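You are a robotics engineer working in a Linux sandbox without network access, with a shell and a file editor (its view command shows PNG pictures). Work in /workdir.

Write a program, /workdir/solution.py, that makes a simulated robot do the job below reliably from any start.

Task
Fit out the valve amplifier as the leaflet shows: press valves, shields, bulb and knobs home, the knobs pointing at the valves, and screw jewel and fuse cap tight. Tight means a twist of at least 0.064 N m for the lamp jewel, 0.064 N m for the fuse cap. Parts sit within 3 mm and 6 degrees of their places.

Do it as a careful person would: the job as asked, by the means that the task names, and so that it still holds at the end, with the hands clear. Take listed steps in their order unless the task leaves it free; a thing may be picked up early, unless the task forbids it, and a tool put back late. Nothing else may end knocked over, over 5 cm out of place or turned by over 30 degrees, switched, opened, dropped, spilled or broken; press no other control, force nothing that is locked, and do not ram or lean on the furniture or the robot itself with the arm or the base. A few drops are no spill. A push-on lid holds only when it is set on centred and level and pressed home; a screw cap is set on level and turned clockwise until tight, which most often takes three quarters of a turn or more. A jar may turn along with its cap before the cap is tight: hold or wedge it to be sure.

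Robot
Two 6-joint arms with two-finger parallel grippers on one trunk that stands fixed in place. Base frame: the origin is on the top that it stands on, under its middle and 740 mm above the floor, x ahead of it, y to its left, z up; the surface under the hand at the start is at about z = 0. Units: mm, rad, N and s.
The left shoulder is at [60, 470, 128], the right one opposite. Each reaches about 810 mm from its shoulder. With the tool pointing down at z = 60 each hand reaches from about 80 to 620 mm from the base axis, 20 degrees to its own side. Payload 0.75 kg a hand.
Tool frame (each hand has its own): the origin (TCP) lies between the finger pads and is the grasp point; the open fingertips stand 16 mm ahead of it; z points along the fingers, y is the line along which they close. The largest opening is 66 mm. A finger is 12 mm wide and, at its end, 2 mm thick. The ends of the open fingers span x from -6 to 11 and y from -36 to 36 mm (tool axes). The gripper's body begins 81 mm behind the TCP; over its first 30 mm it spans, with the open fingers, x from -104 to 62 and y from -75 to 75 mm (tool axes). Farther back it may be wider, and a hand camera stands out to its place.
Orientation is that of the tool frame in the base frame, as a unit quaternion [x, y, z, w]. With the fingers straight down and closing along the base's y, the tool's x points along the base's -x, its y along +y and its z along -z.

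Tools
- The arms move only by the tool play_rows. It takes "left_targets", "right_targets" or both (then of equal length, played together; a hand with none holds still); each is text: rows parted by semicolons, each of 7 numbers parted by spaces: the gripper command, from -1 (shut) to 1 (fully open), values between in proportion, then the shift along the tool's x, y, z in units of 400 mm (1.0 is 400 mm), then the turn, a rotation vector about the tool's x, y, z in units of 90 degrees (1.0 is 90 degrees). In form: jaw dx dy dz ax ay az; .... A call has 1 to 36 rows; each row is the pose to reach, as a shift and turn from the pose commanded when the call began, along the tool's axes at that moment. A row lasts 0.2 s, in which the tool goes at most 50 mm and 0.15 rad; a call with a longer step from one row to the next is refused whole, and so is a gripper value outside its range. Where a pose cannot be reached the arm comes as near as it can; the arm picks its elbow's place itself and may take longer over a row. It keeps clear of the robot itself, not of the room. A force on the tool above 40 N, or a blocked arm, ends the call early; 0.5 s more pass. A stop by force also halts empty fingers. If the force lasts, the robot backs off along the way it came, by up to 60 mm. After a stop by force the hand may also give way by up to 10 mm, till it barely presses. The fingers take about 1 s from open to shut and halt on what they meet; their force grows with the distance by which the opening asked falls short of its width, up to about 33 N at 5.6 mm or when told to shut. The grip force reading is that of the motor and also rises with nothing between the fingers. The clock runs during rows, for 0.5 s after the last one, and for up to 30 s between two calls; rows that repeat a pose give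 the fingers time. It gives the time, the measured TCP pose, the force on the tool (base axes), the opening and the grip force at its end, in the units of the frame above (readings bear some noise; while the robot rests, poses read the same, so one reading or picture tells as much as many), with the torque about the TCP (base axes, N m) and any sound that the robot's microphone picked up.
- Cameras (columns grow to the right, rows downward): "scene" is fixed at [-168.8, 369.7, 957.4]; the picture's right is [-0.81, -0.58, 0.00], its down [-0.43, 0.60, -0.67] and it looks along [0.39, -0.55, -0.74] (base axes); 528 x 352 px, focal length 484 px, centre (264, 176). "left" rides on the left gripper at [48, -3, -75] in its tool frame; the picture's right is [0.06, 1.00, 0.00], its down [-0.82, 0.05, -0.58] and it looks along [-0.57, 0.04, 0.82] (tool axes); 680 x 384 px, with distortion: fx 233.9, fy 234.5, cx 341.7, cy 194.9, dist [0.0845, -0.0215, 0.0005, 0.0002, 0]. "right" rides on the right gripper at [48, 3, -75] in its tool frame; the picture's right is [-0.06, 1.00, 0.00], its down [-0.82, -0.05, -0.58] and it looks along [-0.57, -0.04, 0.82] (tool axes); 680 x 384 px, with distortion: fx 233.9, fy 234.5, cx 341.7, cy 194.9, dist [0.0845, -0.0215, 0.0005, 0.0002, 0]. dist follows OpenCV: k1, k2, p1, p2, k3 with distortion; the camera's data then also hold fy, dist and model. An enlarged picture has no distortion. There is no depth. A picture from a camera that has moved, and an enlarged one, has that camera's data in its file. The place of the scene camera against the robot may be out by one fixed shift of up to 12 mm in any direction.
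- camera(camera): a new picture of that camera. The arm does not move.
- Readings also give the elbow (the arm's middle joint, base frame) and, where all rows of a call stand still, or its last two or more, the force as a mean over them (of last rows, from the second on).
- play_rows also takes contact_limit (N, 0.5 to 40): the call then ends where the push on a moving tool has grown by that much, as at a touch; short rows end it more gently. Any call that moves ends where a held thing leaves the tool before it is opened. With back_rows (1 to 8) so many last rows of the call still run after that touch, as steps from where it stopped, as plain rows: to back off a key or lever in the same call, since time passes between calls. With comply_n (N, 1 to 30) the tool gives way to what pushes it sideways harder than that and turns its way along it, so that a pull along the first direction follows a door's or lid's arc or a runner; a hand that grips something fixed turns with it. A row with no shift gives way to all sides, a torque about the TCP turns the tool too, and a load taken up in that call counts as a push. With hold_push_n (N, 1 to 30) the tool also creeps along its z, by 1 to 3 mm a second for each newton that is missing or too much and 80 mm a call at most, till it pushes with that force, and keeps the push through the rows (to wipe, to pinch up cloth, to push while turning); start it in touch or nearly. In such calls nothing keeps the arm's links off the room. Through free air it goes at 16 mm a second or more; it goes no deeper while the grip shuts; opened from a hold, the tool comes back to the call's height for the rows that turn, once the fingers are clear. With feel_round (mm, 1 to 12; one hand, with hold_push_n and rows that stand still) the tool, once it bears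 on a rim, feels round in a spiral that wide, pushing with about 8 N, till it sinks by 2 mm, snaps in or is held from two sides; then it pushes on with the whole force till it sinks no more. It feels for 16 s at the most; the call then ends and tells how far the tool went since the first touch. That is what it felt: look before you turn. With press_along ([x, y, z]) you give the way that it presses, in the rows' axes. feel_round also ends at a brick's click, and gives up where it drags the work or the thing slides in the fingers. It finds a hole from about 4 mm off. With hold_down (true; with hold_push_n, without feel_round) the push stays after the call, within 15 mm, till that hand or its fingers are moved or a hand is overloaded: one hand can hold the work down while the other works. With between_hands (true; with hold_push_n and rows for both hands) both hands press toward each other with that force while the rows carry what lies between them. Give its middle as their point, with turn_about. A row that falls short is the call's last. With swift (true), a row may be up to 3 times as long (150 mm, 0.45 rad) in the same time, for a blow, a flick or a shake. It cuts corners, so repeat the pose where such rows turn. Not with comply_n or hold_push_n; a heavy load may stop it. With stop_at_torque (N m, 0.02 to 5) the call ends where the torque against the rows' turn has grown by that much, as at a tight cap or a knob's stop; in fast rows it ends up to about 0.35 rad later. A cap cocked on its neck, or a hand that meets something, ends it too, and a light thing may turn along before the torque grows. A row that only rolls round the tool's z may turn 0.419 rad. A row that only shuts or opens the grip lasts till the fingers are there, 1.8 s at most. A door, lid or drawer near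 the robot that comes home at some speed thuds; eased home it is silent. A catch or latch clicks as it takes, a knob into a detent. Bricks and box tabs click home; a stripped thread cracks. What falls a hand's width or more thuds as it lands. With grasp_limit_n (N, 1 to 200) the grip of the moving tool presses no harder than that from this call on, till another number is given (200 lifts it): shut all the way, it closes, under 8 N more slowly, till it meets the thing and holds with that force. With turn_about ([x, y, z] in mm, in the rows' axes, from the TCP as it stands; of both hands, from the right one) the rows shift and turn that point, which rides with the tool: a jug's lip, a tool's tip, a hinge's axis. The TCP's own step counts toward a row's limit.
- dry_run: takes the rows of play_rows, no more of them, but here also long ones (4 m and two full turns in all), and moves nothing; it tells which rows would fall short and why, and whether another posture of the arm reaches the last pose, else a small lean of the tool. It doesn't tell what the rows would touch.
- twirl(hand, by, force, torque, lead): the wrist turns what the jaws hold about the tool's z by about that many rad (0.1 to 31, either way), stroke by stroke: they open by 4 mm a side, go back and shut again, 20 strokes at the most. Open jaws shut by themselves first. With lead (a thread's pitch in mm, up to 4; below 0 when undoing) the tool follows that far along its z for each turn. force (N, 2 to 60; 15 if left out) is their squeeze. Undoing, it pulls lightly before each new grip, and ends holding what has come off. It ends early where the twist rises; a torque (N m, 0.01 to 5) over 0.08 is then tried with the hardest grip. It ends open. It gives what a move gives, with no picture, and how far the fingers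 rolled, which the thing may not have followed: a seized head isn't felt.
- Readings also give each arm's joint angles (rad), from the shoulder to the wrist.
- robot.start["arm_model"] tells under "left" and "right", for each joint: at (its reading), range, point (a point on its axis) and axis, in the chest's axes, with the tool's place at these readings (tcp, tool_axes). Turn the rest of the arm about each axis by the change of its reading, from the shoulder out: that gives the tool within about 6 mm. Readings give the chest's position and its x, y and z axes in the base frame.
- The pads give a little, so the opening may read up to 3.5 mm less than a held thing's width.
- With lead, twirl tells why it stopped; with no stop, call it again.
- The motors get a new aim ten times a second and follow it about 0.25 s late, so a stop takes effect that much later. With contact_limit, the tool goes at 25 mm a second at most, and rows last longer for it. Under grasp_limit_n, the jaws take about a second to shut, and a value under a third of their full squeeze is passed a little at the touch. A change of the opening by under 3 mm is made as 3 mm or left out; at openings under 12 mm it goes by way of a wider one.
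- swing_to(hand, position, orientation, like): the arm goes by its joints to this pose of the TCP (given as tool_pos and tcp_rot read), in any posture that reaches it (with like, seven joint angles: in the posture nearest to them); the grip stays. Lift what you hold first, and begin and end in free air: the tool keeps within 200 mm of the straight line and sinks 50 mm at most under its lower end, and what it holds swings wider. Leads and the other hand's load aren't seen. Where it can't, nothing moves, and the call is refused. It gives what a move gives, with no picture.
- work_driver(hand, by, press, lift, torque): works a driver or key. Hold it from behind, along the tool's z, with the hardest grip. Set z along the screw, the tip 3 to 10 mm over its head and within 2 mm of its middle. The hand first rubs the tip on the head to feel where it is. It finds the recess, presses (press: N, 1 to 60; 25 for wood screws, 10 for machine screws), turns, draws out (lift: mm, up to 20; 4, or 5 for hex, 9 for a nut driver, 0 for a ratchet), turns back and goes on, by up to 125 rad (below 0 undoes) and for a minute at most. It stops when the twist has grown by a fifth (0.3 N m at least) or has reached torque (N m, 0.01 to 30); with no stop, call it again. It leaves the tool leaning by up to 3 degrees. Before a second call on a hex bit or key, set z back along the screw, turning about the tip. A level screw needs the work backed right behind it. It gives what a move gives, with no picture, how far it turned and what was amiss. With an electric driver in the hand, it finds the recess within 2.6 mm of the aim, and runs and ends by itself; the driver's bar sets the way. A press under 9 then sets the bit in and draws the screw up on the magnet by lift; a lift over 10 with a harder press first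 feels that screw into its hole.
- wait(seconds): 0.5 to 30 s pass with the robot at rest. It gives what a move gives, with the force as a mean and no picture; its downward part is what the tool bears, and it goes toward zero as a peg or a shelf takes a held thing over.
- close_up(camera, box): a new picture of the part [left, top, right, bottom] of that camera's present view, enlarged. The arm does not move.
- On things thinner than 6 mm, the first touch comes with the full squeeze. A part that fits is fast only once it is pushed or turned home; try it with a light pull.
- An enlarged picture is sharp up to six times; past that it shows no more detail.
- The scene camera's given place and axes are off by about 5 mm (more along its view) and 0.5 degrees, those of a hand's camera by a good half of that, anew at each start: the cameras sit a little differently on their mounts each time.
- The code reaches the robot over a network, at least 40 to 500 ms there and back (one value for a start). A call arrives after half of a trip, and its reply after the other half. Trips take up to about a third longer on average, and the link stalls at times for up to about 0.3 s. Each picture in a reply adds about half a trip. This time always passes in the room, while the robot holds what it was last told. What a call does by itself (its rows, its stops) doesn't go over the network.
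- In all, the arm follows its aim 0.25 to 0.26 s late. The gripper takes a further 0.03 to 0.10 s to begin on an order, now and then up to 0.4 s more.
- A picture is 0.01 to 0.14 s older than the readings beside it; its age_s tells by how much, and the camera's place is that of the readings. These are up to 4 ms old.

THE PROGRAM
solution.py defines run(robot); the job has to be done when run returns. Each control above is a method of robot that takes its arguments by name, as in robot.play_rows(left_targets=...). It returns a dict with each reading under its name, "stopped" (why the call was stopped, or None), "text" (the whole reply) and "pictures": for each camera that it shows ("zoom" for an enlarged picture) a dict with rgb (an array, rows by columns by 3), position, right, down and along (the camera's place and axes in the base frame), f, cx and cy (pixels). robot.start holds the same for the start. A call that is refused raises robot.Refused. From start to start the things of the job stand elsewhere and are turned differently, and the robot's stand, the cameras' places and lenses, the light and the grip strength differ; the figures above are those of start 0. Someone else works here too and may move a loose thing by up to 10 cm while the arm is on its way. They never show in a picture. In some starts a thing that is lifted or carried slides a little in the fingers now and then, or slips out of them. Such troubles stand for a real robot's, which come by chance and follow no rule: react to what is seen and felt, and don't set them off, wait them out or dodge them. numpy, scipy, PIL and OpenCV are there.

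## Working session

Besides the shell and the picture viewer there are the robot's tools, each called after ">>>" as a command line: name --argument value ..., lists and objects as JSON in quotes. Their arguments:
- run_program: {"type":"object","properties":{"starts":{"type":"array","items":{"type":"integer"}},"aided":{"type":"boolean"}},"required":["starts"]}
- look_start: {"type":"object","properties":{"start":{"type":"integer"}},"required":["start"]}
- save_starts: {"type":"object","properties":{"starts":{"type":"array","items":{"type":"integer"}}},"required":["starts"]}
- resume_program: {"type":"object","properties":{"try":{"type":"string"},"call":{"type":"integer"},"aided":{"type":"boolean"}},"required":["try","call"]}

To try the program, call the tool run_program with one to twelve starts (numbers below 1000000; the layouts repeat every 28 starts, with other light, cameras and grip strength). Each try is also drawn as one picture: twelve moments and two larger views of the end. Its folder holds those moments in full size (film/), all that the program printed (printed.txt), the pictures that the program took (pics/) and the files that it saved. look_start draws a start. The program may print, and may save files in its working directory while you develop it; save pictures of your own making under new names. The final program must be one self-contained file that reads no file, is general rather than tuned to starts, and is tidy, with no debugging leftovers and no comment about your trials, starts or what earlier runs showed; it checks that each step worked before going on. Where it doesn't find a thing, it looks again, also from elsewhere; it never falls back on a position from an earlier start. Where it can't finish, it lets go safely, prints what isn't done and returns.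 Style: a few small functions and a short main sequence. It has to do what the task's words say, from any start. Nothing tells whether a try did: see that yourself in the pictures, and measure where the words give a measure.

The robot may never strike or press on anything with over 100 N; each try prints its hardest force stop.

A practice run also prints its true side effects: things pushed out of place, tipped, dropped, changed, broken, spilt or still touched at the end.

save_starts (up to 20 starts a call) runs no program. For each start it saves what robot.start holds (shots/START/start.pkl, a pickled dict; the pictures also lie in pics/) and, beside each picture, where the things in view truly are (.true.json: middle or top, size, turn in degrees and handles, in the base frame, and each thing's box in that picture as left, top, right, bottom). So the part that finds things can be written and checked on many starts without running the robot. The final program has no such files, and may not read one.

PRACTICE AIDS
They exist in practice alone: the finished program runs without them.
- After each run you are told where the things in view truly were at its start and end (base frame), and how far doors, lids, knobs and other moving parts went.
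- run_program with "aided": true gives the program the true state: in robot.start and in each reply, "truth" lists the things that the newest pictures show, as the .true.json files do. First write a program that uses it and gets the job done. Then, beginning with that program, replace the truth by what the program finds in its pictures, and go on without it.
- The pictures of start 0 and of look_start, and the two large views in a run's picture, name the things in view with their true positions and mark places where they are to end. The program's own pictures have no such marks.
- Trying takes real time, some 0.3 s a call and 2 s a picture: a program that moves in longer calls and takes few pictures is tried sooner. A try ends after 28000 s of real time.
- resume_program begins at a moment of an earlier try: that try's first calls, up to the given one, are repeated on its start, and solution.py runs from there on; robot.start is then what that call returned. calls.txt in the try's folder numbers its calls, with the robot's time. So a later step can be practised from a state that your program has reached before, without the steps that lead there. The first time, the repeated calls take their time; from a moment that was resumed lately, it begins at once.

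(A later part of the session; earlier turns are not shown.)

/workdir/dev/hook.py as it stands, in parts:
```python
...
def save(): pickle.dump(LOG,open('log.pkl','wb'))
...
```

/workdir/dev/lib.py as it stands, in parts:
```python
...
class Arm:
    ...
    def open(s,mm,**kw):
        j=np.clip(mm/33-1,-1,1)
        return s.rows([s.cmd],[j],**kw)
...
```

```bash
cd /workdir && sed -n 800,1184p solution.py
```

```text
def plan(arm, bench, kind, pose, place):
    """The best stances to take a part and to fit it, with the same lean of the hand."""
    along_pointer = [(heading(pose[:3, 0]) + flip + np.arange(-40, 41, 10), [flip]) for flip in (0, 180)]
    ways = along_pointer if kind.pointed else [(ALL_ROUND, ALL_ROUND)]
    pairs = [(best_stance(arm, bench, kind, pose, taking, pitch, kind.gape),
              best_stance(arm, bench, kind, upright((*place, kind.home)), fitting, pitch, kind.width + 9))
             for pitch in PITCHES for taking, fitting in ways]
    return max(pairs, key=lambda pair: pair[0][0] + pair[1][0])


def any_hold(arm, bench, kind, pose):
    """The best stance to get a knob out of a tight spot, with the fingers round it any way at all."""
    return max((best_stance(arm, bench, kind, pose, ALL_ROUND, pitch, kind.span) for pitch in PITCHES), key=score_of)


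def free_spot(arm, bench, kind, yaw, pitch):
    """The place on the table before the chassis with the most room to stand a part on."""
    def room(spot):
        gap = stances(arm, bench, kind, spot, [yaw], pitch, arm.opening + 9)[0][0]
        return min([gap + 45, 60] + [norm(spot - pose[:3, 3]) for _, pose in bench.loose])

    return max(grid((30, 30), (90, 30), (0, 1)) + (-180, 0, TABLE), key=room)


def sweep(arm, bench, kind, place, pitch):
    """The widest free stroke for screwing at a place: its first and last yaw."""
    yaws = heading(np.r_[place, 0] - arm.shoulder()) + np.arange(-100, 101, 5)
    free = [gap > 3 for gap, _ in stances(arm, bench, kind, np.r_[place, kind.home - 3], yaws, pitch, kind.width + 7)]
    spans = [(last - first, yaws[last], yaws[first]) for last in range(len(yaws)) for first in range(last)
             if all(free[first:last + 1])]
    if not spans:
        raise Trouble("there is no room to turn it")
    return max(spans)[1:]


# ---------------------------------------------------------------- finding and taking a part

def body(kind, pose):
    return apply(pose, np.r_[lathe((0, kind.radius / 2)), np.concatenate([points for points, _ in kind.solids])])


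def look_for(arm, bench, lookout, kinds):
    """Adds the missing parts of these kinds that show from a lookout to the bench."""
    kinds = sorted(filter(bench.missing, kinds), key=lambda kind: -kind.radius)
    if not kinds:
        return
    arm.travel(lookout)
    picture = arm.look_past_fingers((170, 0, 510, 192))
    for kind in kinds:
        for part in bench.loose + bench.fitted:
            picture.hide(apply(inv(picture.camera), body(*part)))
        found = sightings(picture, kind, kind.foot)[:bench.missing(kind)]
        bench.loose += [(kind, pose) for likeness, pose in found if likeness > 0.36]


def survey(arm, bench, first=0):
    """Finds the loose parts from their lookouts, and from beside these where some do not show."""
    bench.loose = []
    asides = [(0, 0, 0, 0, 0), (-50, 0, 0, 20, 0), (40, 0, 0, -20, 0), (0, 60, 0, 0, 0), (0, -60, 0, 0, 0),
              (-110, 0, 0, 30, 0)]
    for aside in asides[first:] + asides[:first]:
        for lookout in (OVER_BOARD, OVER_KNOBS, OVER_TRAY):
            look_for(arm, bench, np.add(lookout, aside), [kind for kind in KINDS if kind.lookout == lookout])


def overlook(arm, position):
    """A stance from which the camera has a good view of a place on the table."""
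    way = position - arm.shoulder()
    pitch = np.clip((norm(way[:2]) - 400) / 7, 0, 30)
    return np.r_[position[:2] - 2.5 * pitch * way[:2] / norm(way[:2]), CLEAR, heading(way), pitch]


def locate(arm, kind, pose, within):
    """Looks closely at a loose part and returns its pose."""
    picture = arm.look_at(kind, pose, within + 7)
    rough = search(picture, kind, pose, grid((within, 1), (within, 1), (0, 1)), range(-20, 21, 10), 0.7)[1]
    score, pose = best_match(picture, kind, (pose, rough), (2, 2, 0.1))
    if score < 0.5:
        raise Trouble("it is not where it was seen")
    return pose


def holds(arm, kind):
    return arm.jaw == -1 and arm.opening > kind.width - 3


def check_grip(arm, kind):
    if not holds(arm, kind) or arm.opening > kind.width + 3 and not kind.pointed:
        raise Trouble("it is not rightly between the fingers")


@dataclass
class Held:
    """A part in the hand."""
    kind: Kind
    pose: np.ndarray    # in the tool frame
    yaw: float          # of the hand when it fits the part
    source: np.ndarray  # the part's pose before it was taken
    grasp: np.ndarray   # the stance that took it
    askew: bool         # whether it has to be put down and taken anew


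def take(arm, bench, kind, place):
    """Picks up the part of this kind that is easiest to get at."""
    stock = [part for part in bench.loose if part[0] is kind]
    if not stock:
        raise Trouble("it was not found")
    part = max(stock, key=lambda part: sum(way[0] for way in plan(arm, bench, *part, place)))
    arm.travel(overlook(arm, part[1][:3, 3]))
    pose = locate(arm, kind, part[1], 10)
    (_, room, grasp), (_, room_there, put) = plan(arm, bench, kind, pose, place)
    cramped = kind.pointed and min(room, room_there) < 1
    if cramped:
        _, room, grasp = any_hold(arm, bench, kind, pose)
    if room < 0:
        raise Trouble("there is no room for the hand")
    bench.tried.append(grasp)
    arm.grip(kind.span if cramped else kind.gape)
    arm.travel(grasp)
    over = kind.height - kind.grasp + 10
    arm.lower(grasp, over + 12, over)
    pose = locate(arm, kind, pose, 3)
    grasp = np.r_[pose[:2, 3], grasp[2:]]
    arm.lower(grasp, over - 5, over / 3, 0)
    if norm((arm.stance() - grasp)[:3]) > 6:
        raise Trouble("the hand does not get down to it")
    arm.grip(0)
    check_grip(arm, kind)
    foot = apply(inv(arm.tool(arm.joints)), pose[:3, 3]) * (1, 0, 1)
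    flipped = kind.pointed and abs(wrap(heading(pose[:3, 0]) - grasp[3])) > 90
    in_hand = pose_of((0, np.radians(arm.stance()[4] - 180), 0), foot) @ upright((0, 0, 0), 180 * flipped)
    bench.loose = [other for other in bench.loose if other is not part]
    arm.move(raised(grasp, 10), step=4)
    arm.move(raised(grasp, 35), step=10)
    askew = cramped or kind.pointed and arm.opening > kind.width + 2.5
    return Held(kind, in_hand, put[3], pose, grasp, askew)


# ---------------------------------------------------------------- fitting a part

def seat_at(arm, held, position, yaw):
    """Works at the held part's foot, and returns the stance that has it upright at a position."""
    tool = upright(position, 0 if held.kind.pointed else yaw) @ inv(held.pose)
    arm.work_at(held.pose[:3, 3], np.arcsin(tool[2, 1]))
    return arm.unwound(stance_of(tool, arm.tip))


def look_in_hand(arm, held):
    """Finds how far a knob has slid across the fingers, or a tall part has swivelled between them."""
    kind = held.kind
    picture = arm.look_at(kind, arm.tool(arm.joints) @ held.pose, 25)
    tool = picture.camera @ inv(arm.mount)
    pose = tool @ held.pose
    if kind.pointed:
        guess = search(picture, kind, pose, grid((8, 1), (0, 1), (0, 1)), [0], 0.7)[1]
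        pose = refine(picture, kind, guess, (1.5, 0.7, 0.3))[1]
    else:
        tilts, slides = np.radians(grid((6 * kind.bulged, 3), (21, 3))), grid((1, 1), (1, 1), (4.5, 1.5))
        rough = [search(picture, kind, pose @ kind.swivel(*tilt), slides, [0], 0.8) for tilt in tilts]
        guesses = [pose] + [guess for _, guess in sorted(rough, key=score_of)[-10:]]
        pose = best_match(picture, kind, guesses, (0.7, 0.7, 1.2), 0.1)[1]
    held.pose = inv(tool) @ pose


def line_up(arm, held, place, missed):
    """Brings the held part over its place. Returns the stance that has it home."""
    kind = held.kind
    check_grip(arm, kind)
    seat = seat_at(arm, held, (*place, kind.home), held.yaw)
    arm.travel(seat)
    check_grip(arm, kind)
    arm.lower(seat, kind.depth + 35, kind.depth + 20)
    check_grip(arm, kind)
    if kind.pointed or kind.bulged or kind.tall and missed:
        look_in_hand(arm, held)
    seat = seat_at(arm, held, (*place, kind.home), held.yaw)
    if abs(seat[4] - held.grasp[4]) > 12 or seat[4] > MOST_PITCH + 5:
        raise Trouble("it has swivelled in the fingers")
    return seat


def bear_down(arm, load, most):
    """Pushes a little harder than the load, and straight down."""
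    lead = min(arm.stance()[2] - 2 - arm.goal[2], 0)
    arm.move(raised(arm.goal, lead), step=2, push=min(max(load + 3, arm.push + 1.5), most))


def lead_in(arm, kind, seat, missed):
    """Lowers the part gently. Returns the force that the arm reads in free air, or None if the part meets a rim."""
    arm.lower(seat, kind.depth + 13, kind.depth + 8, kind.depth + 3)
    free = arm.force
    if missed and kind.fixing == "snap" and not kind.tall:
        arm.feel()
        arm.move(np.r_[arm.goal[:3], seat[3:]])
        return free if norm(arm.goal[:3] - seat[:3]) < 6 else None
    for _ in range(30):
        load, sunk = arm.force - free, seat[2] + kind.depth - arm.stance()[2]
        most = 5 + kind.drag * (1 if sunk > 1 else 0.45)
        if arm.snapped() or sunk > min(0.4 * kind.depth, 8):
            return free
        if load > most or arm.stopped:
            return None
        if load > 3 and kind.tall:
            bear_down(arm, load, most + 3)
        else:
            arm.move(raised(arm.goal, -1.5))
    return None


def press(arm, level, free, most):
    """Goes on down to this level, pushing harder as it resists, until there is a snap or most newtons."""
    for _ in range(30):
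        load = arm.force - free
        if arm.snapped() or load > most - 2 or arm.stance()[2] < level - 7:
            return
        if load > 3 and most > 10:
            bear_down(arm, load, most)
        else:
            arm.move(raised(arm.goal, -10 if arm.goal[2] > level + 22 else -3 if most > 10 else -1.5), step=3)
        if arm.stopped:
            return


def set_in(arm, held, place):
    """Brings the part into its place, trying round about where it meets a rim. Returns the stance of that place."""
    kind = held.kind
    asides = [(0, 0), (0, 0), (1.5, 0), (-1.5, 0), (0, 1.5), (0, -1.5), (3, 0), (-3, 0)]
    for misses, (forward, left) in enumerate(asides):
        seat = line_up(arm, held, place, misses > 0)
        seat[:3] += apply(upright((0, 0, 0), seat[3]), (forward, left, 0))
        free = lead_in(arm, kind, seat, misses > 0)
        if free is not None:
            press(arm, seat[2], free, kind.force)
            off = arm.stance() - seat
            slid = off[2] < -5 and norm(off[:2]) < 2.5
            if arm.snapped() or slid or kind.fixing != "snap" and off[2] < 4:
                return seat
        arm.move(raised(arm.goal, seat[2] + kind.depth + 10 - arm.goal[2]), step=5)
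    raise Trouble("it does not go into its place")


def straighten(arm, held, place):
    """Rocks a valve upright in its socket, by bringing the point between the pads over the socket's middle."""
    arm.move(arm.goal)
    arm.work_at(apply(held.pose, (0, 0, held.kind.grasp)), arm.roll)
    arm.lower(np.r_[place, arm.stance()[2], arm.goal[3:]], 0, 0, 0)


def let_go(arm, kind):
    """Eases off, opens the fingers and lifts them clear of the part."""
    if arm.push:
        arm.move(arm.goal)
    if arm.jaw == -1:
        arm.grip(max(kind.width, arm.opening) + 9)
    arm.work_at(PADS)
    arm.move(raised(arm.goal, kind.height - kind.grasp + 20), step=8)


def press_top(arm, kind, seat):
    """Presses the part that stands in its place home with the fingertips."""
    top = np.r_[seat[:2], kind.home + kind.height, seat[3], min(seat[4], 10)]
    arm.travel(top)
    arm.grip(kind.hole)
    arm.work_at(FINGERTIPS)
    arm.lower(top, 30, 20, 14, 9)
    press(arm, top[2], arm.force, 32)
    arm.move(raised(top, 20), step=5)
    arm.work_at(PADS)


def snug(arm):
    """Turns slowly on to the thread's end, since the hand springs back after a stop and eases it."""
    for _ in range(5):
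        arm.move(arm.goal - (0, 0, 0, 3, 0))
        if arm.twist > 0.28:
            return


def screw(arm, bench, kind, seat):
    """Turns the part clockwise, stroke by stroke, until two strokes running are stopped by its twist."""
    first, last = sweep(arm, bench, kind, seat[:2], seat[4])
    tip, top, stops = arm.tip, arm.stance()[2], 0
    for stroke in range(22):
        start = np.r_[seat[:2], top - min(0.3 * stroke, 2.5), first, seat[4]]
        arm.move(np.r_[start[:3], last, start[4]], push=2, stop_at_torque=0.13)
        stops = stops + 1 if arm.stopped else 0
        if stops == 2:
            snug(arm)
            return
        if stops:
            let_go(arm, kind)
            arm.work_at(tip)
            arm.travel(start)
            arm.lower(start, 35, 20, 10, 0)
        else:
            arm.grip(kind.width + 7)
            arm.move(start)
        arm.grip(0)
        check_grip(arm, kind)
    raise Trouble("it does not come tight")


def check_pointer(arm, held, place):
    """Looks at a fitted knob, and takes hold of it again if it points amiss."""
    kind, home = held.kind, (*place, held.kind.home)
    guesses = [upright(home, turn) for turn in (-8, 0, 8)]
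    score, pose = best_match(arm.look_at(kind, upright(home), 9), kind, guesses, (1, 1, 0.1))
    if score > 1 and abs(heading(pose[:3, 0])) > 5:
        seat = seat_at(arm, held, home, held.yaw)
        arm.travel(seat)
        arm.lower(seat, 35, 20, 10, 0)
        arm.grip(0)
        raise Trouble("it does not point at the valves")


def put_down(arm, held, position):
    """Stands the held part at a position, or on whatever stops it on the way down."""
    seat = seat_at(arm, held, position, held.grasp[3])
    seat[3] = held.grasp[3]
    arm.travel(seat)
    with suppress(Trouble):
        arm.lower(seat, 40, 28, 20)
        press(arm, seat[2], arm.force, 7)
    let_go(arm, held.kind)


def install(arm, bench, held, place):
    """Puts the held part in its place and makes it fast."""
    kind, arm.sounds = held.kind, []
    if held.askew:
        raise Trouble("it is not square in the fingers")
    seat = set_in(arm, held, place)
    if kind.fixing == "screw":
        screw(arm, bench, kind, seat)
    if kind.bulged and arm.snapped():
        straighten(arm, held, place)
    let_go(arm, kind)
    if kind.fixing == "snap" and not arm.snapped():
        press_top(arm, kind, seat)
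        if not arm.snapped():
            raise Trouble("it does not snap home")
    if kind.pointed:
        check_pointer(arm, held, place)


def free_hand(arm, bench, kind, held):
    """Leaves the hand empty and high, whatever it was doing."""
    arm.adrift = True
    if held and holds(arm, kind):
        put_down(arm, held, free_spot(arm, bench, kind, *held.grasp[3:]) if kind.pointed else held.source[:3, 3])
    else:
        let_go(arm, kind)
    arm.travel(arm.goal)


def fit_part(arm, bench, kind, place, attempts=8):
    """Fits one part. After a mishap it looks over the bench again and starts anew."""
    for attempt in range(attempts):
        held = None
        try:
            held = take(arm, bench, kind, place)
            install(arm, bench, held, place)
            bench.fitted.append((kind, upright((*place, kind.home))))
            return
        except (Trouble, arm.robot.Refused) as trouble:
            print(f"{kind.name}: {trouble}")
            free_hand(arm, bench, kind, held)
            if attempt == attempts - 1:
                raise
            survey(arm, bench, attempt)


def run(robot):
    arm, bench = Arm(robot), Bench()
    try:
        calibrate(arm)
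        survey(arm, bench)
        for kind in KINDS:
            for place in kind.places:
                fit_part(arm, bench, kind, place)
        arm.travel((-120, 0, 170, 0, 20))
    except (Trouble, robot.Refused) as trouble:
        left = ", ".join(f"{bench.wanted(kind)} x {kind.name}" for kind in KINDS if bench.wanted(kind))
        print(f"Stopped because {trouble}. Not fitted: {left}.")
```

```bash
cd /workdir && ls runs/065_start7187 runs/065_start7187/film; for s in 6005 7024 7053 7082 7111 7135 7163 7187 7211 7241 7272 7299; do echo "== $s"; cat runs/065_start$s/printed.txt; done; cat dev/sheet.py
```

```text
runs/065_start7187:
calls.txt
film
film.png
pics
printed.txt
solution.py

runs/065_start7187/film:
00_0s.png
01_38s.png
02_123s.png
03_157s.png
04_219s.png
05_309s.png
06_425s.png
07_584s.png
08_807s.png
09_946s.png
10_1109s.png
11_1251s.png
== 6005
jewel: it is not where it was seen
== 7024
== 7053
== 7082
== 7111
knob: it is not where it was seen
== 7135
knob: it is not square in the fingers
== 7163
knob: it is not square in the fingers
== 7187
fuse cap: it is not where it was seen
== 7211
== 7241
== 7272
== 7299
knob: it is not where it was seen
import sys
from PIL import Image, ImageDraw
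items=sys.argv[2:]; cols=int(sys.argv[1]); W,H=(1530//cols),(1530//cols)*384//680
im=Image.new('RGB',(W*cols,H*((len(items)+cols-1)//cols)))
run=None; i=0
for n in items:
    if ':' in n: run,n=n.split(':')
    p=Image.open(f'/workdir/runs/{run}/pics/{n}_zoom.png').convert('RGB').resize((W,H))
    ImageDraw.Draw(p).text((5,5),run[4:]+' '+n,fill=(255,255,0))
    im.paste(p,((i%cols)*W,(i//cols)*H)); i+=1
im.save('/tmp/sheet.png')
```

View /workdir/runs/065_start7187/film.png

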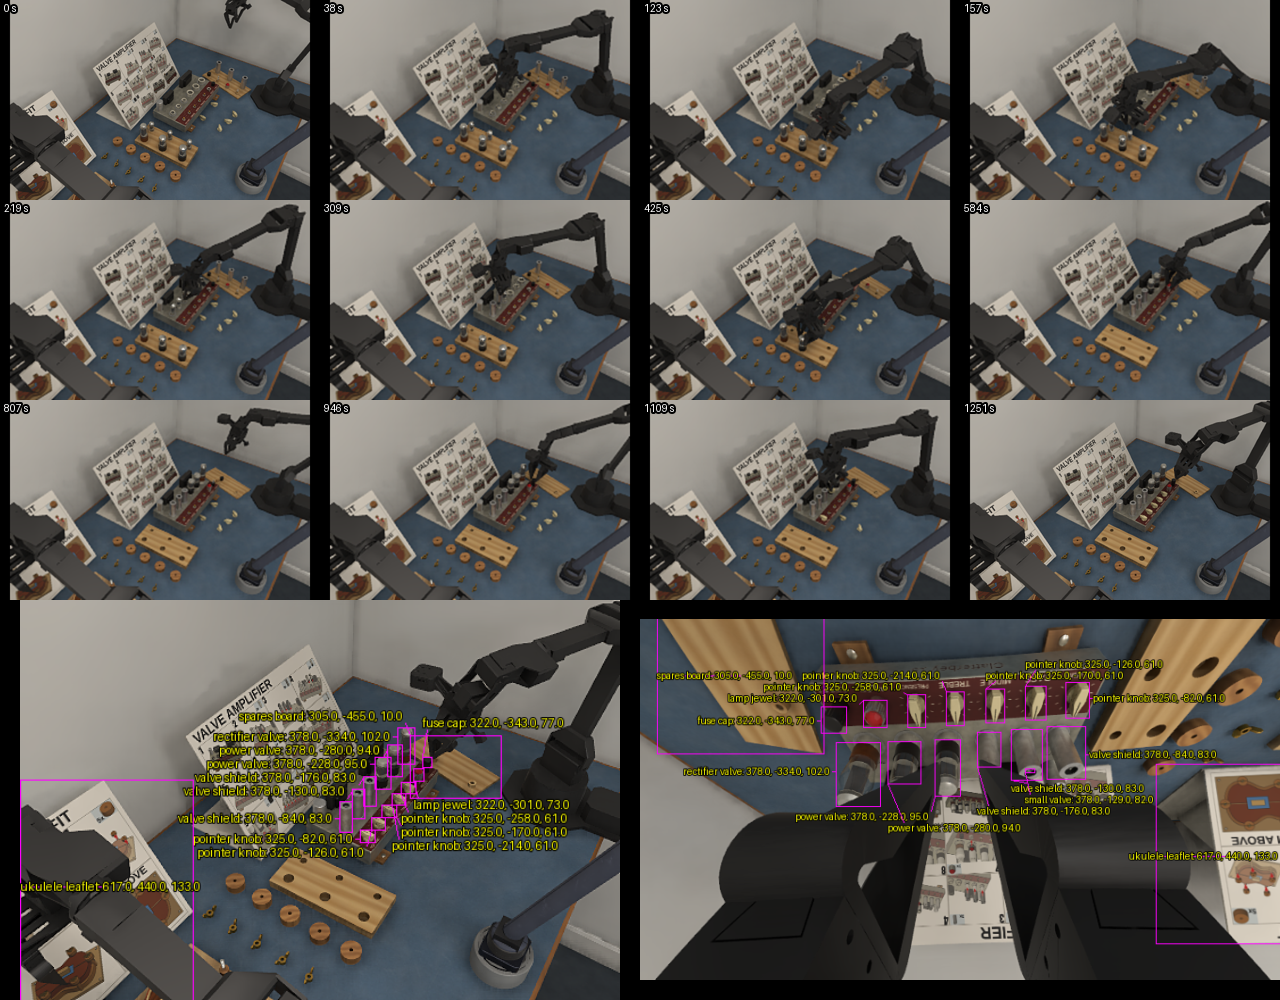

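```bash
cd /workdir && python -c "
from PIL import Image
print(Image.open('runs/065_start7187/film.png').size)
"; for s in 6005 7111 7187 7299; do echo == $s; ls runs/065_start$s/pics | grep png | tr '\n' ' '; echo; done; grep -n -E 'close_up|camera' runs/065_start7187/calls.txt | cut -c1-140 | tail -50
```

```text
(1280, 1000)
== 6005
000_left.png 000_right.png 000_scene.png 003_right.png 006_right.png 008_right.png 012_right.png 015_right.png 018_right.png 021_right.png 024_right.png 026_right.png 029_right.png 033_zoom.png 036_zoom.png 039_zoom.png 042_zoom.png 048_zoom.png 078_zoom.png 084_zoom.png 114_zoom.png 119_zoom.png 148_zoom.png 154_zoom.png 195_zoom.png 201_zoom.png 239_zoom.png 245_zoom.png 286_zoom.png 291_zoom.png 320_zoom.png 325_zoom.png 361_zoom.png 366_zoom.png 378_zoom.png 400_zoom.png 405_zoom.png 441_zoom.png 446_zoom.png 452_zoom.png 454_zoom.png 457_zoom.png 462_zoom.png 541_zoom.png 546_zoom.png 581_zoom.png 586_zoom.png 667_zoom.png 672_zoom.png 684_zoom.png 699_zoom.png 702_zoom.png 707_zoom.png 718_zoom.png 734_zoom.png 737_zoom.png 742_zoom.png 753_zoom.png 769_zoom.png 772_zoom.png 778_zoom.png 789_zoom.png 805_zoom.png 808_zoom.png 813_zoom.png 825_zoom.png 842_zoom.png 
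== 7111
000_left.png 000_right.png 000_scene.png 003_right.png 006_right.png 008_right.png 012_right.png 015_right.png 018_right.png 021_right.png 023_right.png 026_right.png 029_right.png 033_zoom.png 036_zoom.png 039_zoom.png 042_zoom.png 048_zoom.png 078_zoom.png 084_zoom.png 112_zoom.png 118_zoom.png 146_zoom.png 151_zoom.png 194_zoom.png 199_zoom.png 235_zoom.png 241_zoom.png 279_zoom.png 284_zoom.png 315_zoom.png 320_zoom.png 351_zoom.png 356_zoom.png 367_zoom.png 388_zoom.png 394_zoom.png 424_zoom.png 429_zoom.png 513_zoom.png 518_zoom.png 553_zoom.png 558_zoom.png 643_zoom.png 648_zoom.png 659_zoom.png 673_zoom.png 687_zoom.png 690_zoom.png 695_zoom.png 706_zoom.png 720_zoom.png 733_zoom.png 736_zoom.png 741_zoom.png 747_zoom.png 750_zoom.png 755_zoom.png 766_zoom.png 781_zoom.png 794_zoom.png 797_zoom.png 802_zoom.png 813_zoom.png 827_zoom.png 840_zoom.png 843_zoom.png 848_zoom.png 859_zoom.png 875_zoom.png 
== 7187
000_left.png 000_right.png 000_scene.png 003_right.png 006_right.png 008_right.png 012_right.png 015_right.png 018_right.png 021_right.png 023_right.png 026_right.png 028_right.png 032_zoom.png 035_zoom.png 038_zoom.png 041_zoom.png 047_zoom.png 078_zoom.png 084_zoom.png 111_zoom.png 116_zoom.png 144_zoom.png 150_zoom.png 192_zoom.png 197_zoom.png 235_zoom.png 240_zoom.png 281_zoom.png 287_zoom.png 317_zoom.png 322_zoom.png 354_zoom.png 359_zoom.png 371_zoom.png 393_zoom.png 398_zoom.png 428_zoom.png 433_zoom.png 518_zoom.png 523_zoom.png 558_zoom.png 563_zoom.png 570_zoom.png 572_zoom.png 574_zoom.png 580_zoom.png 744_zoom.png 750_zoom.png 761_zoom.png 777_zoom.png 780_zoom.png 785_zoom.png 797_zoom.png 813_zoom.png 816_zoom.png 821_zoom.png 832_zoom.png 849_zoom.png 852_zoom.png 857_zoom.png 868_zoom.png 884_zoom.png 887_zoom.png 892_zoom.png 904_zoom.png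 920_zoom.png 
== 7299
000_left.png 000_right.png 000_scene.png 003_right.png 006_right.png 008_right.png 012_right.png 015_right.png 018_right.png 021_right.png 023_right.png 026_right.png 028_right.png 032_zoom.png 035_zoom.png 038_zoom.png 041_zoom.png 047_zoom.png 078_zoom.png 084_zoom.png 112_zoom.png 118_zoom.png 145_zoom.png 150_zoom.png 193_zoom.png 198_zoom.png 238_zoom.png 244_zoom.png 286_zoom.png 291_zoom.png 321_zoom.png 326_zoom.png 357_zoom.png 362_zoom.png 374_zoom.png 397_zoom.png 402_zoom.png 432_zoom.png 437_zoom.png 521_zoom.png 526_zoom.png 560_zoom.png 565_zoom.png 648_zoom.png 653_zoom.png 664_zoom.png 678_zoom.png 691_zoom.png 694_zoom.png 699_zoom.png 710_zoom.png 727_zoom.png 738_zoom.png 741_zoom.png 746_zoom.png 752_zoom.png 755_zoom.png 760_zoom.png 771_zoom.png 787_zoom.png 790_zoom.png 795_zoom.png 807_zoom.png 823_zoom.png 835_zoom.png 838_zoom.png 844_zoom.png 855_zoom.png 870_zoom.png 
36:36 116.4 s close_up
63:63 149.3 s close_up
68:68 157.8 s close_up
92:92 187.5 s close_up
97:97 195.1 s close_up
122:122 229.5 s close_up
127:127 235.7 s close_up
166:166 281.7 s close_up
171:171 287.7 s close_up
206:206 329.1 s close_up
211:211 334.8 s close_up
250:250 377.2 s close_up
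255:255 383.9 s close_up
284:284 417.0 s close_up
289:289 423.4 s close_up
319:319 458.2 s close_up
324:324 465.1 s close_up
335:335 479.9 s close_up
356:356 502.9 s close_up
361:361 510.0 s close_up
390:390 541.3 s close_up
395:395 549.5 s close_up
475:475 715.0 s close_up
480:480 721.6 s close_up
514:514 755.2 s close_up
519:519 762.5 s close_up
525:525 771.4 s close_up
527:527 777.2 s close_up
529:529 802.7 s close_up
534:534 809.9 s close_up
694:694 1049.9 s close_up
699:699 1057.4 s close_up
710:710 1069.9 s close_up
726:726 1084.0 s close_up
729:729 1090.5 s close_up
734:734 1099.8 s close_up
745:745 1112.1 s close_up
761:761 1126.2 s close_up
764:764 1132.3 s close_up
769:769 1143.2 s close_up
780:780 1156.1 s close_up
796:796 1170.6 s close_up
799:799 1175.2 s close_up
804:804 1182.4 s close_up
815:815 1194.2 s close_up
831:831 1208.3 s close_up
834:834 1212.9 s close_up
839:839 1221.3 s close_up
850:850 1233.1 s close_up
866:866 1247.7 s close_up
```

```bash
cd /workdir && sed -n 519,696p runs/065_start7187/calls.txt | cut -c1-200 | awk '{printf "%s | ", $0} NR%4==0{print ""}'; ls runs/065_start7187/pics | grep -E '^(56|57|58|59|6|7[0-4])' | tr '\n' ' '; python dev/sheet.py 3 065_start7187:558 563 570 572 574 580 065_start6005:441 446 452 454 457 462 065_start7111:736 741 747 750 755 766 065_start7299:741 746 752 755 760 771
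```

```text
519 762.5 s close_up | 520 764.1 s play_rows | 521 765.5 s play_rows | 522 766.2 s swing_to | 
523 767.2 s play_rows | 524 771.3 s play_rows | 525 771.4 s close_up | 526 777.1 s play_rows | 
527 777.2 s close_up | 528 802.6 s play_rows | 529 802.7 s close_up | 530 805.0 s play_rows | 
531 806.6 s play_rows | 532 809.0 s play_rows | 533 809.8 s play_rows | 534 809.9 s close_up | 
535 810.8 s play_rows | 536 811.5 s play_rows | 537 812.5 s play_rows | 538 813.6 s play_rows | 
539 814.8 s play_rows | 540 816.0 s play_rows | 541 817.6 s play_rows | 542 819.6 s play_rows | 
543 821.0 s play_rows | 544 821.7 s play_rows | 545 822.5 s play_rows | 546 823.3 s play_rows | 
547 824.1 s play_rows | 548 824.8 s play_rows | 549 825.6 s play_rows | 550 826.4 s play_rows | 
551 827.2 s play_rows | 552 828.4 s play_rows | 553 829.5 s play_rows | 554 830.5 s play_rows | 
555 831.9 s play_rows | 556 832.6 s play_rows | 557 833.4 s play_rows | 558 834.2 s play_rows | 
559 835.0 s play_rows | 560 835.7 s play_rows | 561 836.5 s play_rows | 562 837.3 s play_rows | 
563 838.0 s play_rows | 564 839.2 s play_rows | 565 840.4 s play_rows | 566 841.4 s play_rows | 
567 842.8 s play_rows | 568 843.5 s play_rows | 569 844.3 s play_rows | 570 845.1 s play_rows | 
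571 845.9 s play_rows | 572 846.6 s play_rows | 573 847.5 s play_rows | 574 848.3 s play_rows | 
575 849.1 s play_rows | 576 850.2 s play_rows | 577 851.4 s play_rows | 578 852.4 s play_rows | 
579 853.8 s play_rows | 580 854.6 s play_rows | 581 855.4 s play_rows | 582 856.1 s play_rows | 
583 856.9 s play_rows | 584 857.7 s play_rows | 585 858.5 s play_rows | 586 859.2 s play_rows | 
587 860.0 s play_rows | 588 860.8 s play_rows | 589 862.0 s play_rows | 590 863.2 s play_rows | 
591 864.2 s play_rows | 592 865.5 s play_rows | 593 866.3 s play_rows | 594 867.1 s play_rows | 
595 867.9 s play_rows | 596 868.7 s play_rows | 597 869.5 s play_rows | 598 870.3 s play_rows | 
599 871.1 s play_rows | 600 871.9 s play_rows | 601 873.2 s play_rows | 602 874.4 s play_rows | 
603 875.3 s play_rows | 604 876.8 s play_rows | 605 877.5 s play_rows | 606 878.3 s play_rows | 
607 879.1 s play_rows | 608 879.9 s play_rows | 609 880.7 s play_rows | 610 881.5 s play_rows | 
611 882.2 s play_rows | 612 883.0 s play_rows | 613 884.3 s play_rows | 614 885.5 s play_rows | 
615 886.5 s play_rows | 616 887.9 s play_rows | 617 888.6 s play_rows | 618 889.4 s play_rows | 
619 890.2 s play_rows | 620 891.0 s play_rows | 621 891.8 s play_rows | 622 892.5 s play_rows | 
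623 893.3 s play_rows | 624 894.1 s play_rows | 625 895.3 s play_rows | 626 896.5 s play_rows | 
627 897.5 s play_rows | 628 898.9 s play_rows | 629 899.7 s play_rows | 630 900.5 s play_rows | 
631 901.2 s play_rows | 632 902.0 s play_rows | 633 902.8 s play_rows | 634 903.5 s play_rows | 
635 904.3 s play_rows | 636 905.1 s play_rows | 637 905.9 s play_rows | 638 906.7 s play_rows | 
639 907.4 s play_rows | 640 908.2 s play_rows | 641 909.0 s play_rows | 642 912.8 s play_rows | 
643 914.1 s play_rows | 644 919.5 s play_rows | 645 920.5 s play_rows | 646 926.2 s play_rows | 
647 927.2 s play_rows | 648 932.5 s play_rows | 649 933.5 s play_rows | 650 939.7 s play_rows | 
651 940.6 s play_rows | 652 946.0 s play_rows | 653 947.4 s play_rows | 654 953.7 s play_rows | 
655 954.6 s play_rows | 656 960.2 s play_rows | 657 961.2 s play_rows | 658 966.6 s play_rows | 
659 967.6 s play_rows | 660 973.1 s play_rows | 661 974.1 s play_rows | 662 979.9 s play_rows | 
663 981.2 s play_rows | 664 986.6 s play_rows | 665 987.5 s play_rows | 666 993.8 s play_rows | 
667 994.7 s play_rows | 668 1000.1 s play_rows | 669 1001.1 s play_rows | 670 1006.8 s play_rows | 
671 1008.1 s play_rows | 672 1013.5 s play_rows | 673 1014.5 s play_rows | 674 1020.3 s play_rows | 
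675 1022.4 s play_rows | 676 1023.8 s play_rows | 677 1025.0 s play_rows | 678 1025.8 s swing_to | 
679 1030.1 s play_rows | 680 1031.8 s play_rows | 681 1032.6 s play_rows | 682 1033.4 s play_rows | 
683 1034.2 s play_rows | 684 1035.2 s play_rows | 685 1037.7 s play_rows | 686 1038.5 s play_rows | 
687 1039.3 s play_rows | 688 1040.0 s play_rows | 689 1041.3 s play_rows | 690 1042.9 s play_rows | 
691 1046.8 s play_rows | 692 1047.5 s swing_to | 693 1049.8 s play_rows | 694 1049.9 s close_up | 
695 1051.3 s play_rows | 696 1053.9 s play_rows | 563_zoom.json 563_zoom.png 570_zoom.json 570_zoom.png 572_zoom.json 572_zoom.png 574_zoom.json 574_zoom.png 580_zoom.json 580_zoom.png 744_zoom.json 744_zoom.png 
```

View /tmp/sheet.png

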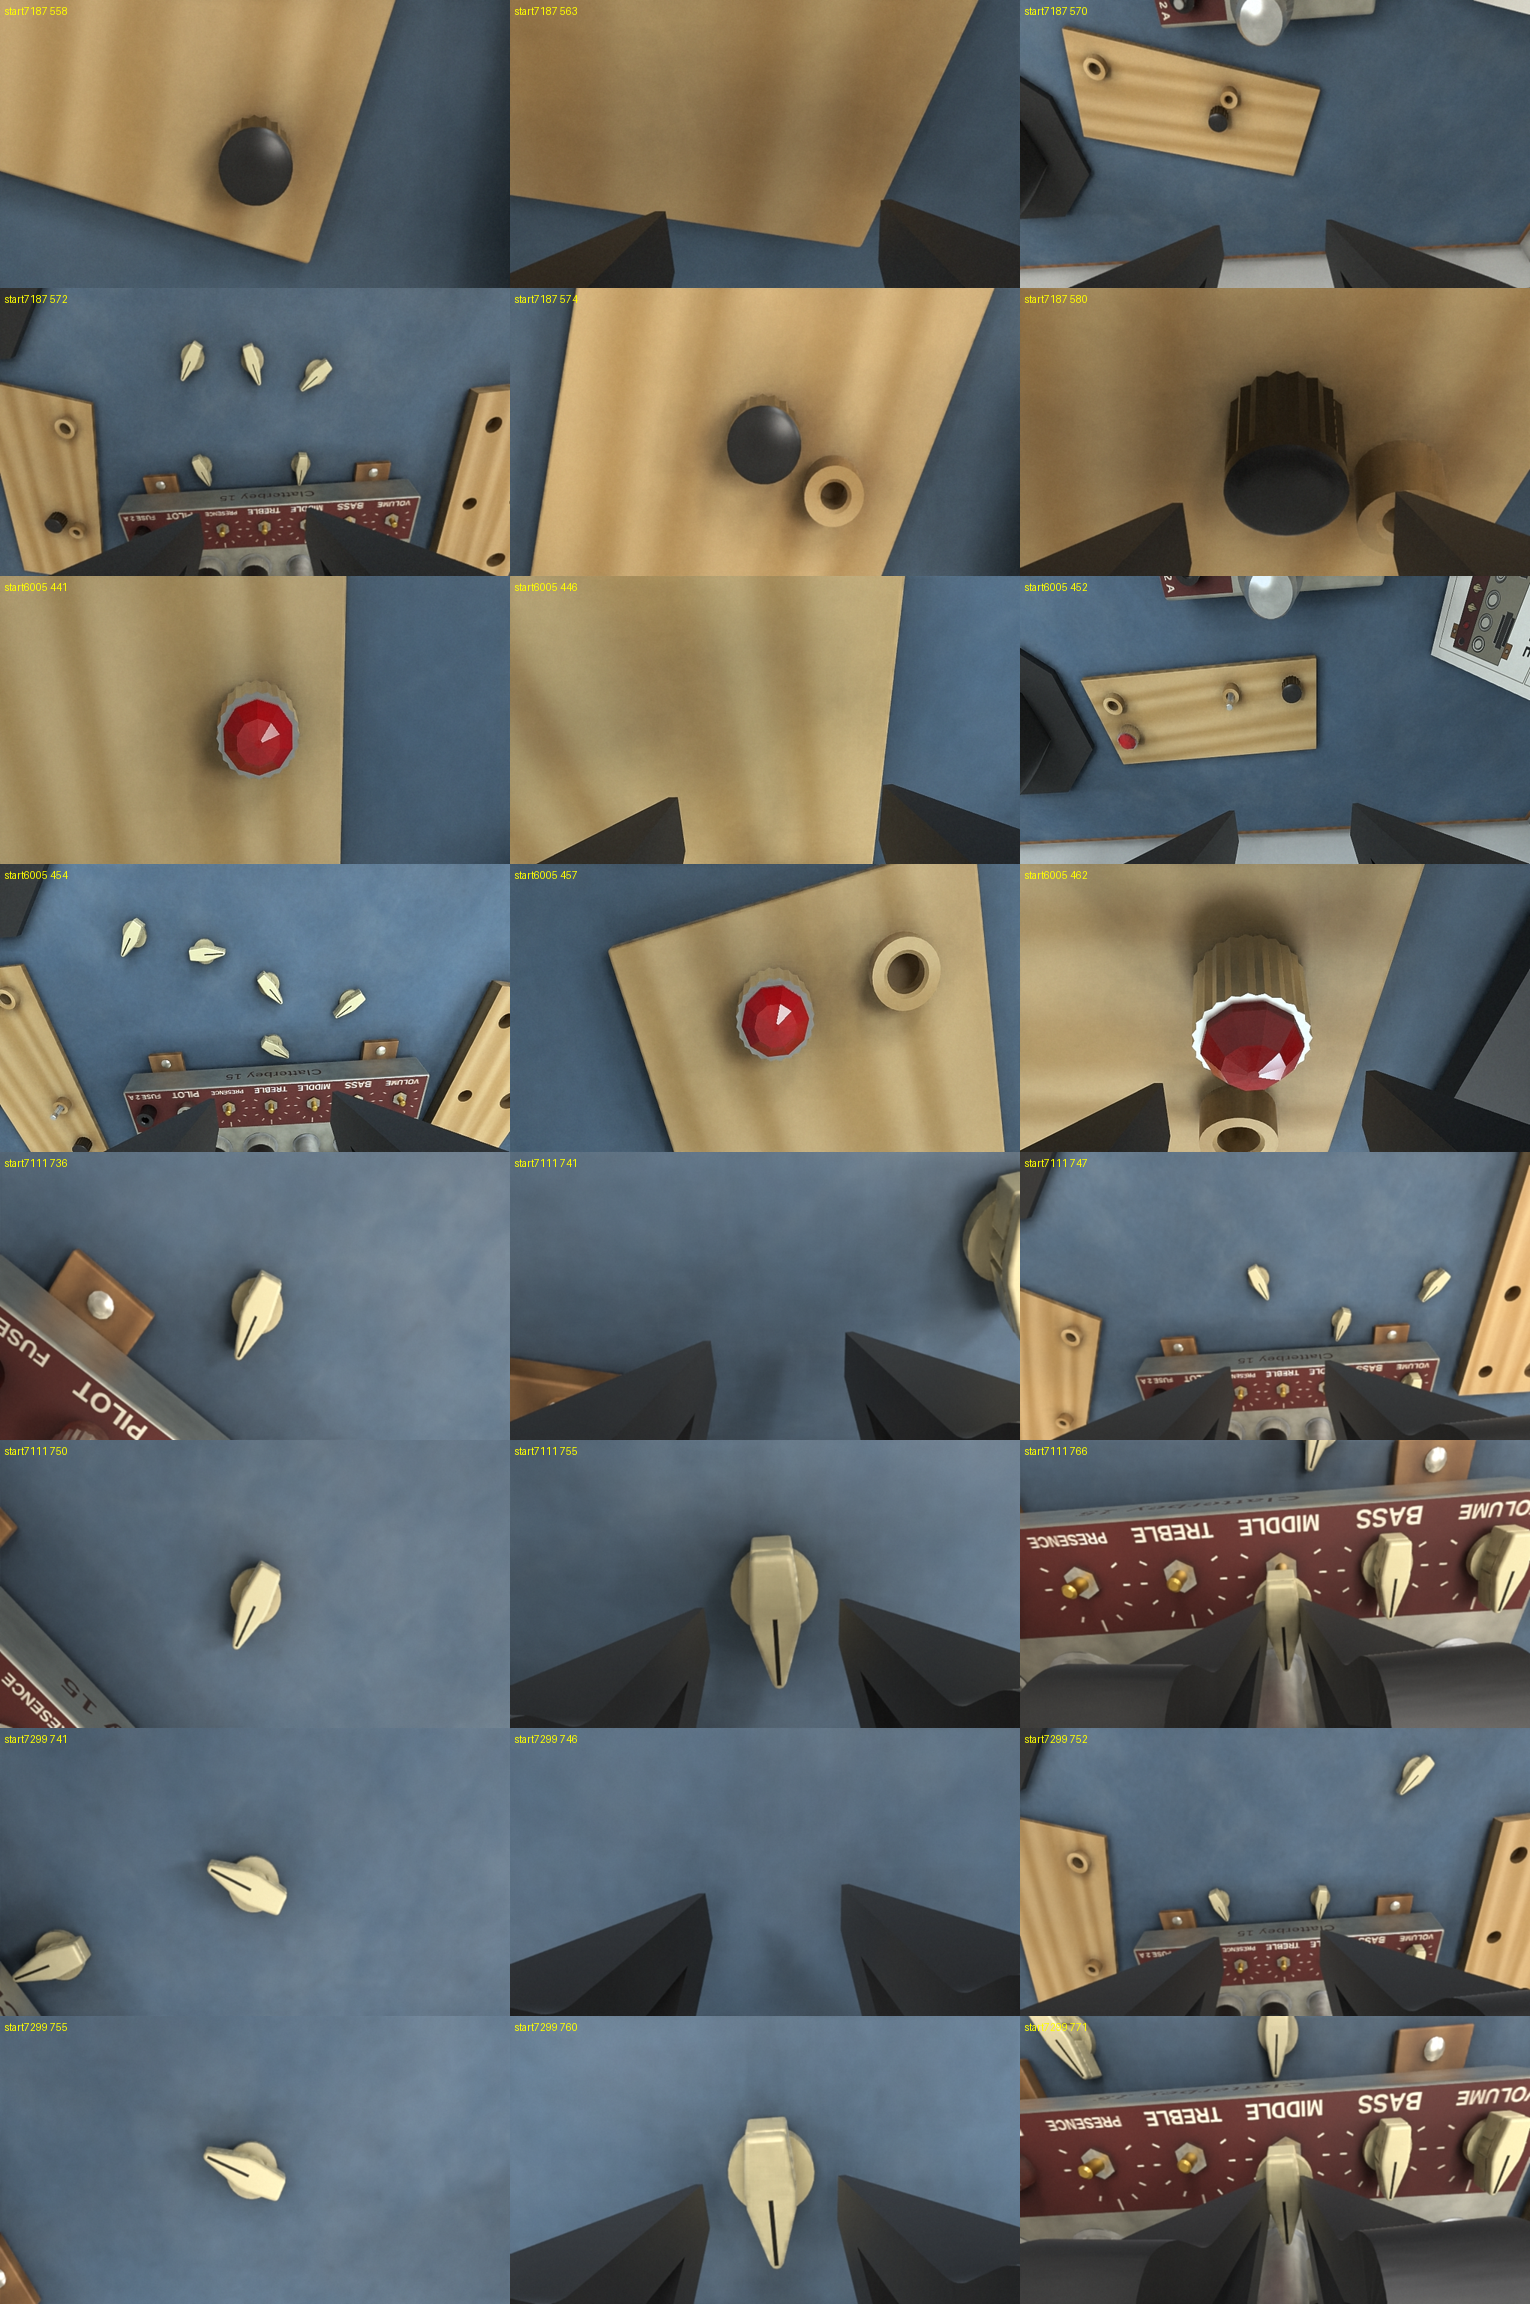

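```bash
cd /workdir && ls src dev && cat dev/build.py && grep -n "tried\|class Bench" -r src | head; python - <<'E'
from PIL import Image
a=Image.open('runs/065_start7187/pics/580_zoom.png').convert('RGB'); b=Image.open('runs/065_start6005/pics/462_zoom.png').convert('RGB')
c=Image.open('runs/065_start7187/pics/523_zoom.png').convert('RGB'); d=Image.open('runs/065_start7187/pics/398_zoom.png').convert('RGB')
print(a.size)
w,h=a.size
im=Image.new('RGB',(2*w,2*h))
for i,p in enumerate((a,b,c,d)): im.paste(p.resize((w,h)),((i%2)*w,(i//2)*h))
im.save('/tmp/stands.png')
E
```

```text
dev:
__pycache__
ba0.pkl
ba0.py
ba1.py
ba2.pkl
ba2.py
ba3.py
bench.pkl
build.py
cal.py
casts.npy
err0.pkl
err0.py
err1.py
err2.py
err3.py
exp.py
final.py
fing.pkl
fing.py
fing2.py
fr.py
full.py
geo.py
geo2.py
gt.pkl
hook.py
lib.py
man.py
mk_bench.py
montage.py
per.py
plot.py
rep
replay.py
roll.pkl
sh.py
sheet.py
show.py
show2.py
showlog.py
sol.py
stiff.py
summ.py
t_5157.py
t_6005.py
t_as.py
t_big.py
t_box.py
t_cal.py
t_cal2.py
t_col.py
t_find.py
t_fp.py
t_gain.py
t_gap.py
t_h.py
t_h2.py
t_h3.py
t_i.py
t_i2.py
t_i3.py
t_i4.py
t_i5.py
t_i6.py
t_j.py
t_k.py
t_kn.py
t_l.py
t_lead.py
t_load.py
t_m.py
t_marg.py
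t_mover.py
t_plan.py
t_plan2.py
t_reach.py
t_red.py
t_roll.py
t_sing.py
t_snap.py
t_snap2.py
t_survey.py
t_v.py
t_wb.py
t_wb2.py
trace.txt
tracing.py
vis.py
x_knob.py
x_knob2.py
x_tight.py
x_tight2.py
x_tight3.py

src:
a_base.py
b_models.py
c_vision.py
d_arm.py
e_cal.py
f_plan.py
g_take.py
h_fit.py
import glob
def build():
    s=''.join(open(f).read() for f in sorted(glob.glob('/workdir/src/[a-z]_*.py'))).rstrip()+'\n'
    open('/workdir/dev/sol.py','w').write(s); return s
if __name__=='__main__': print(build().count('\n'),'lines')
src/g_take.py:82:    bench.tried.append(grasp)
src/f_plan.py:6:class Bench:
src/f_plan.py:11:        self.tried = []  # the stances in which the hand has gone for parts
src/f_plan.py:73:        failed = sum(norm((stance - other) / (10, 10, 10, 25, 8)) < 1 for other in bench.tried)
(680, 385)
```

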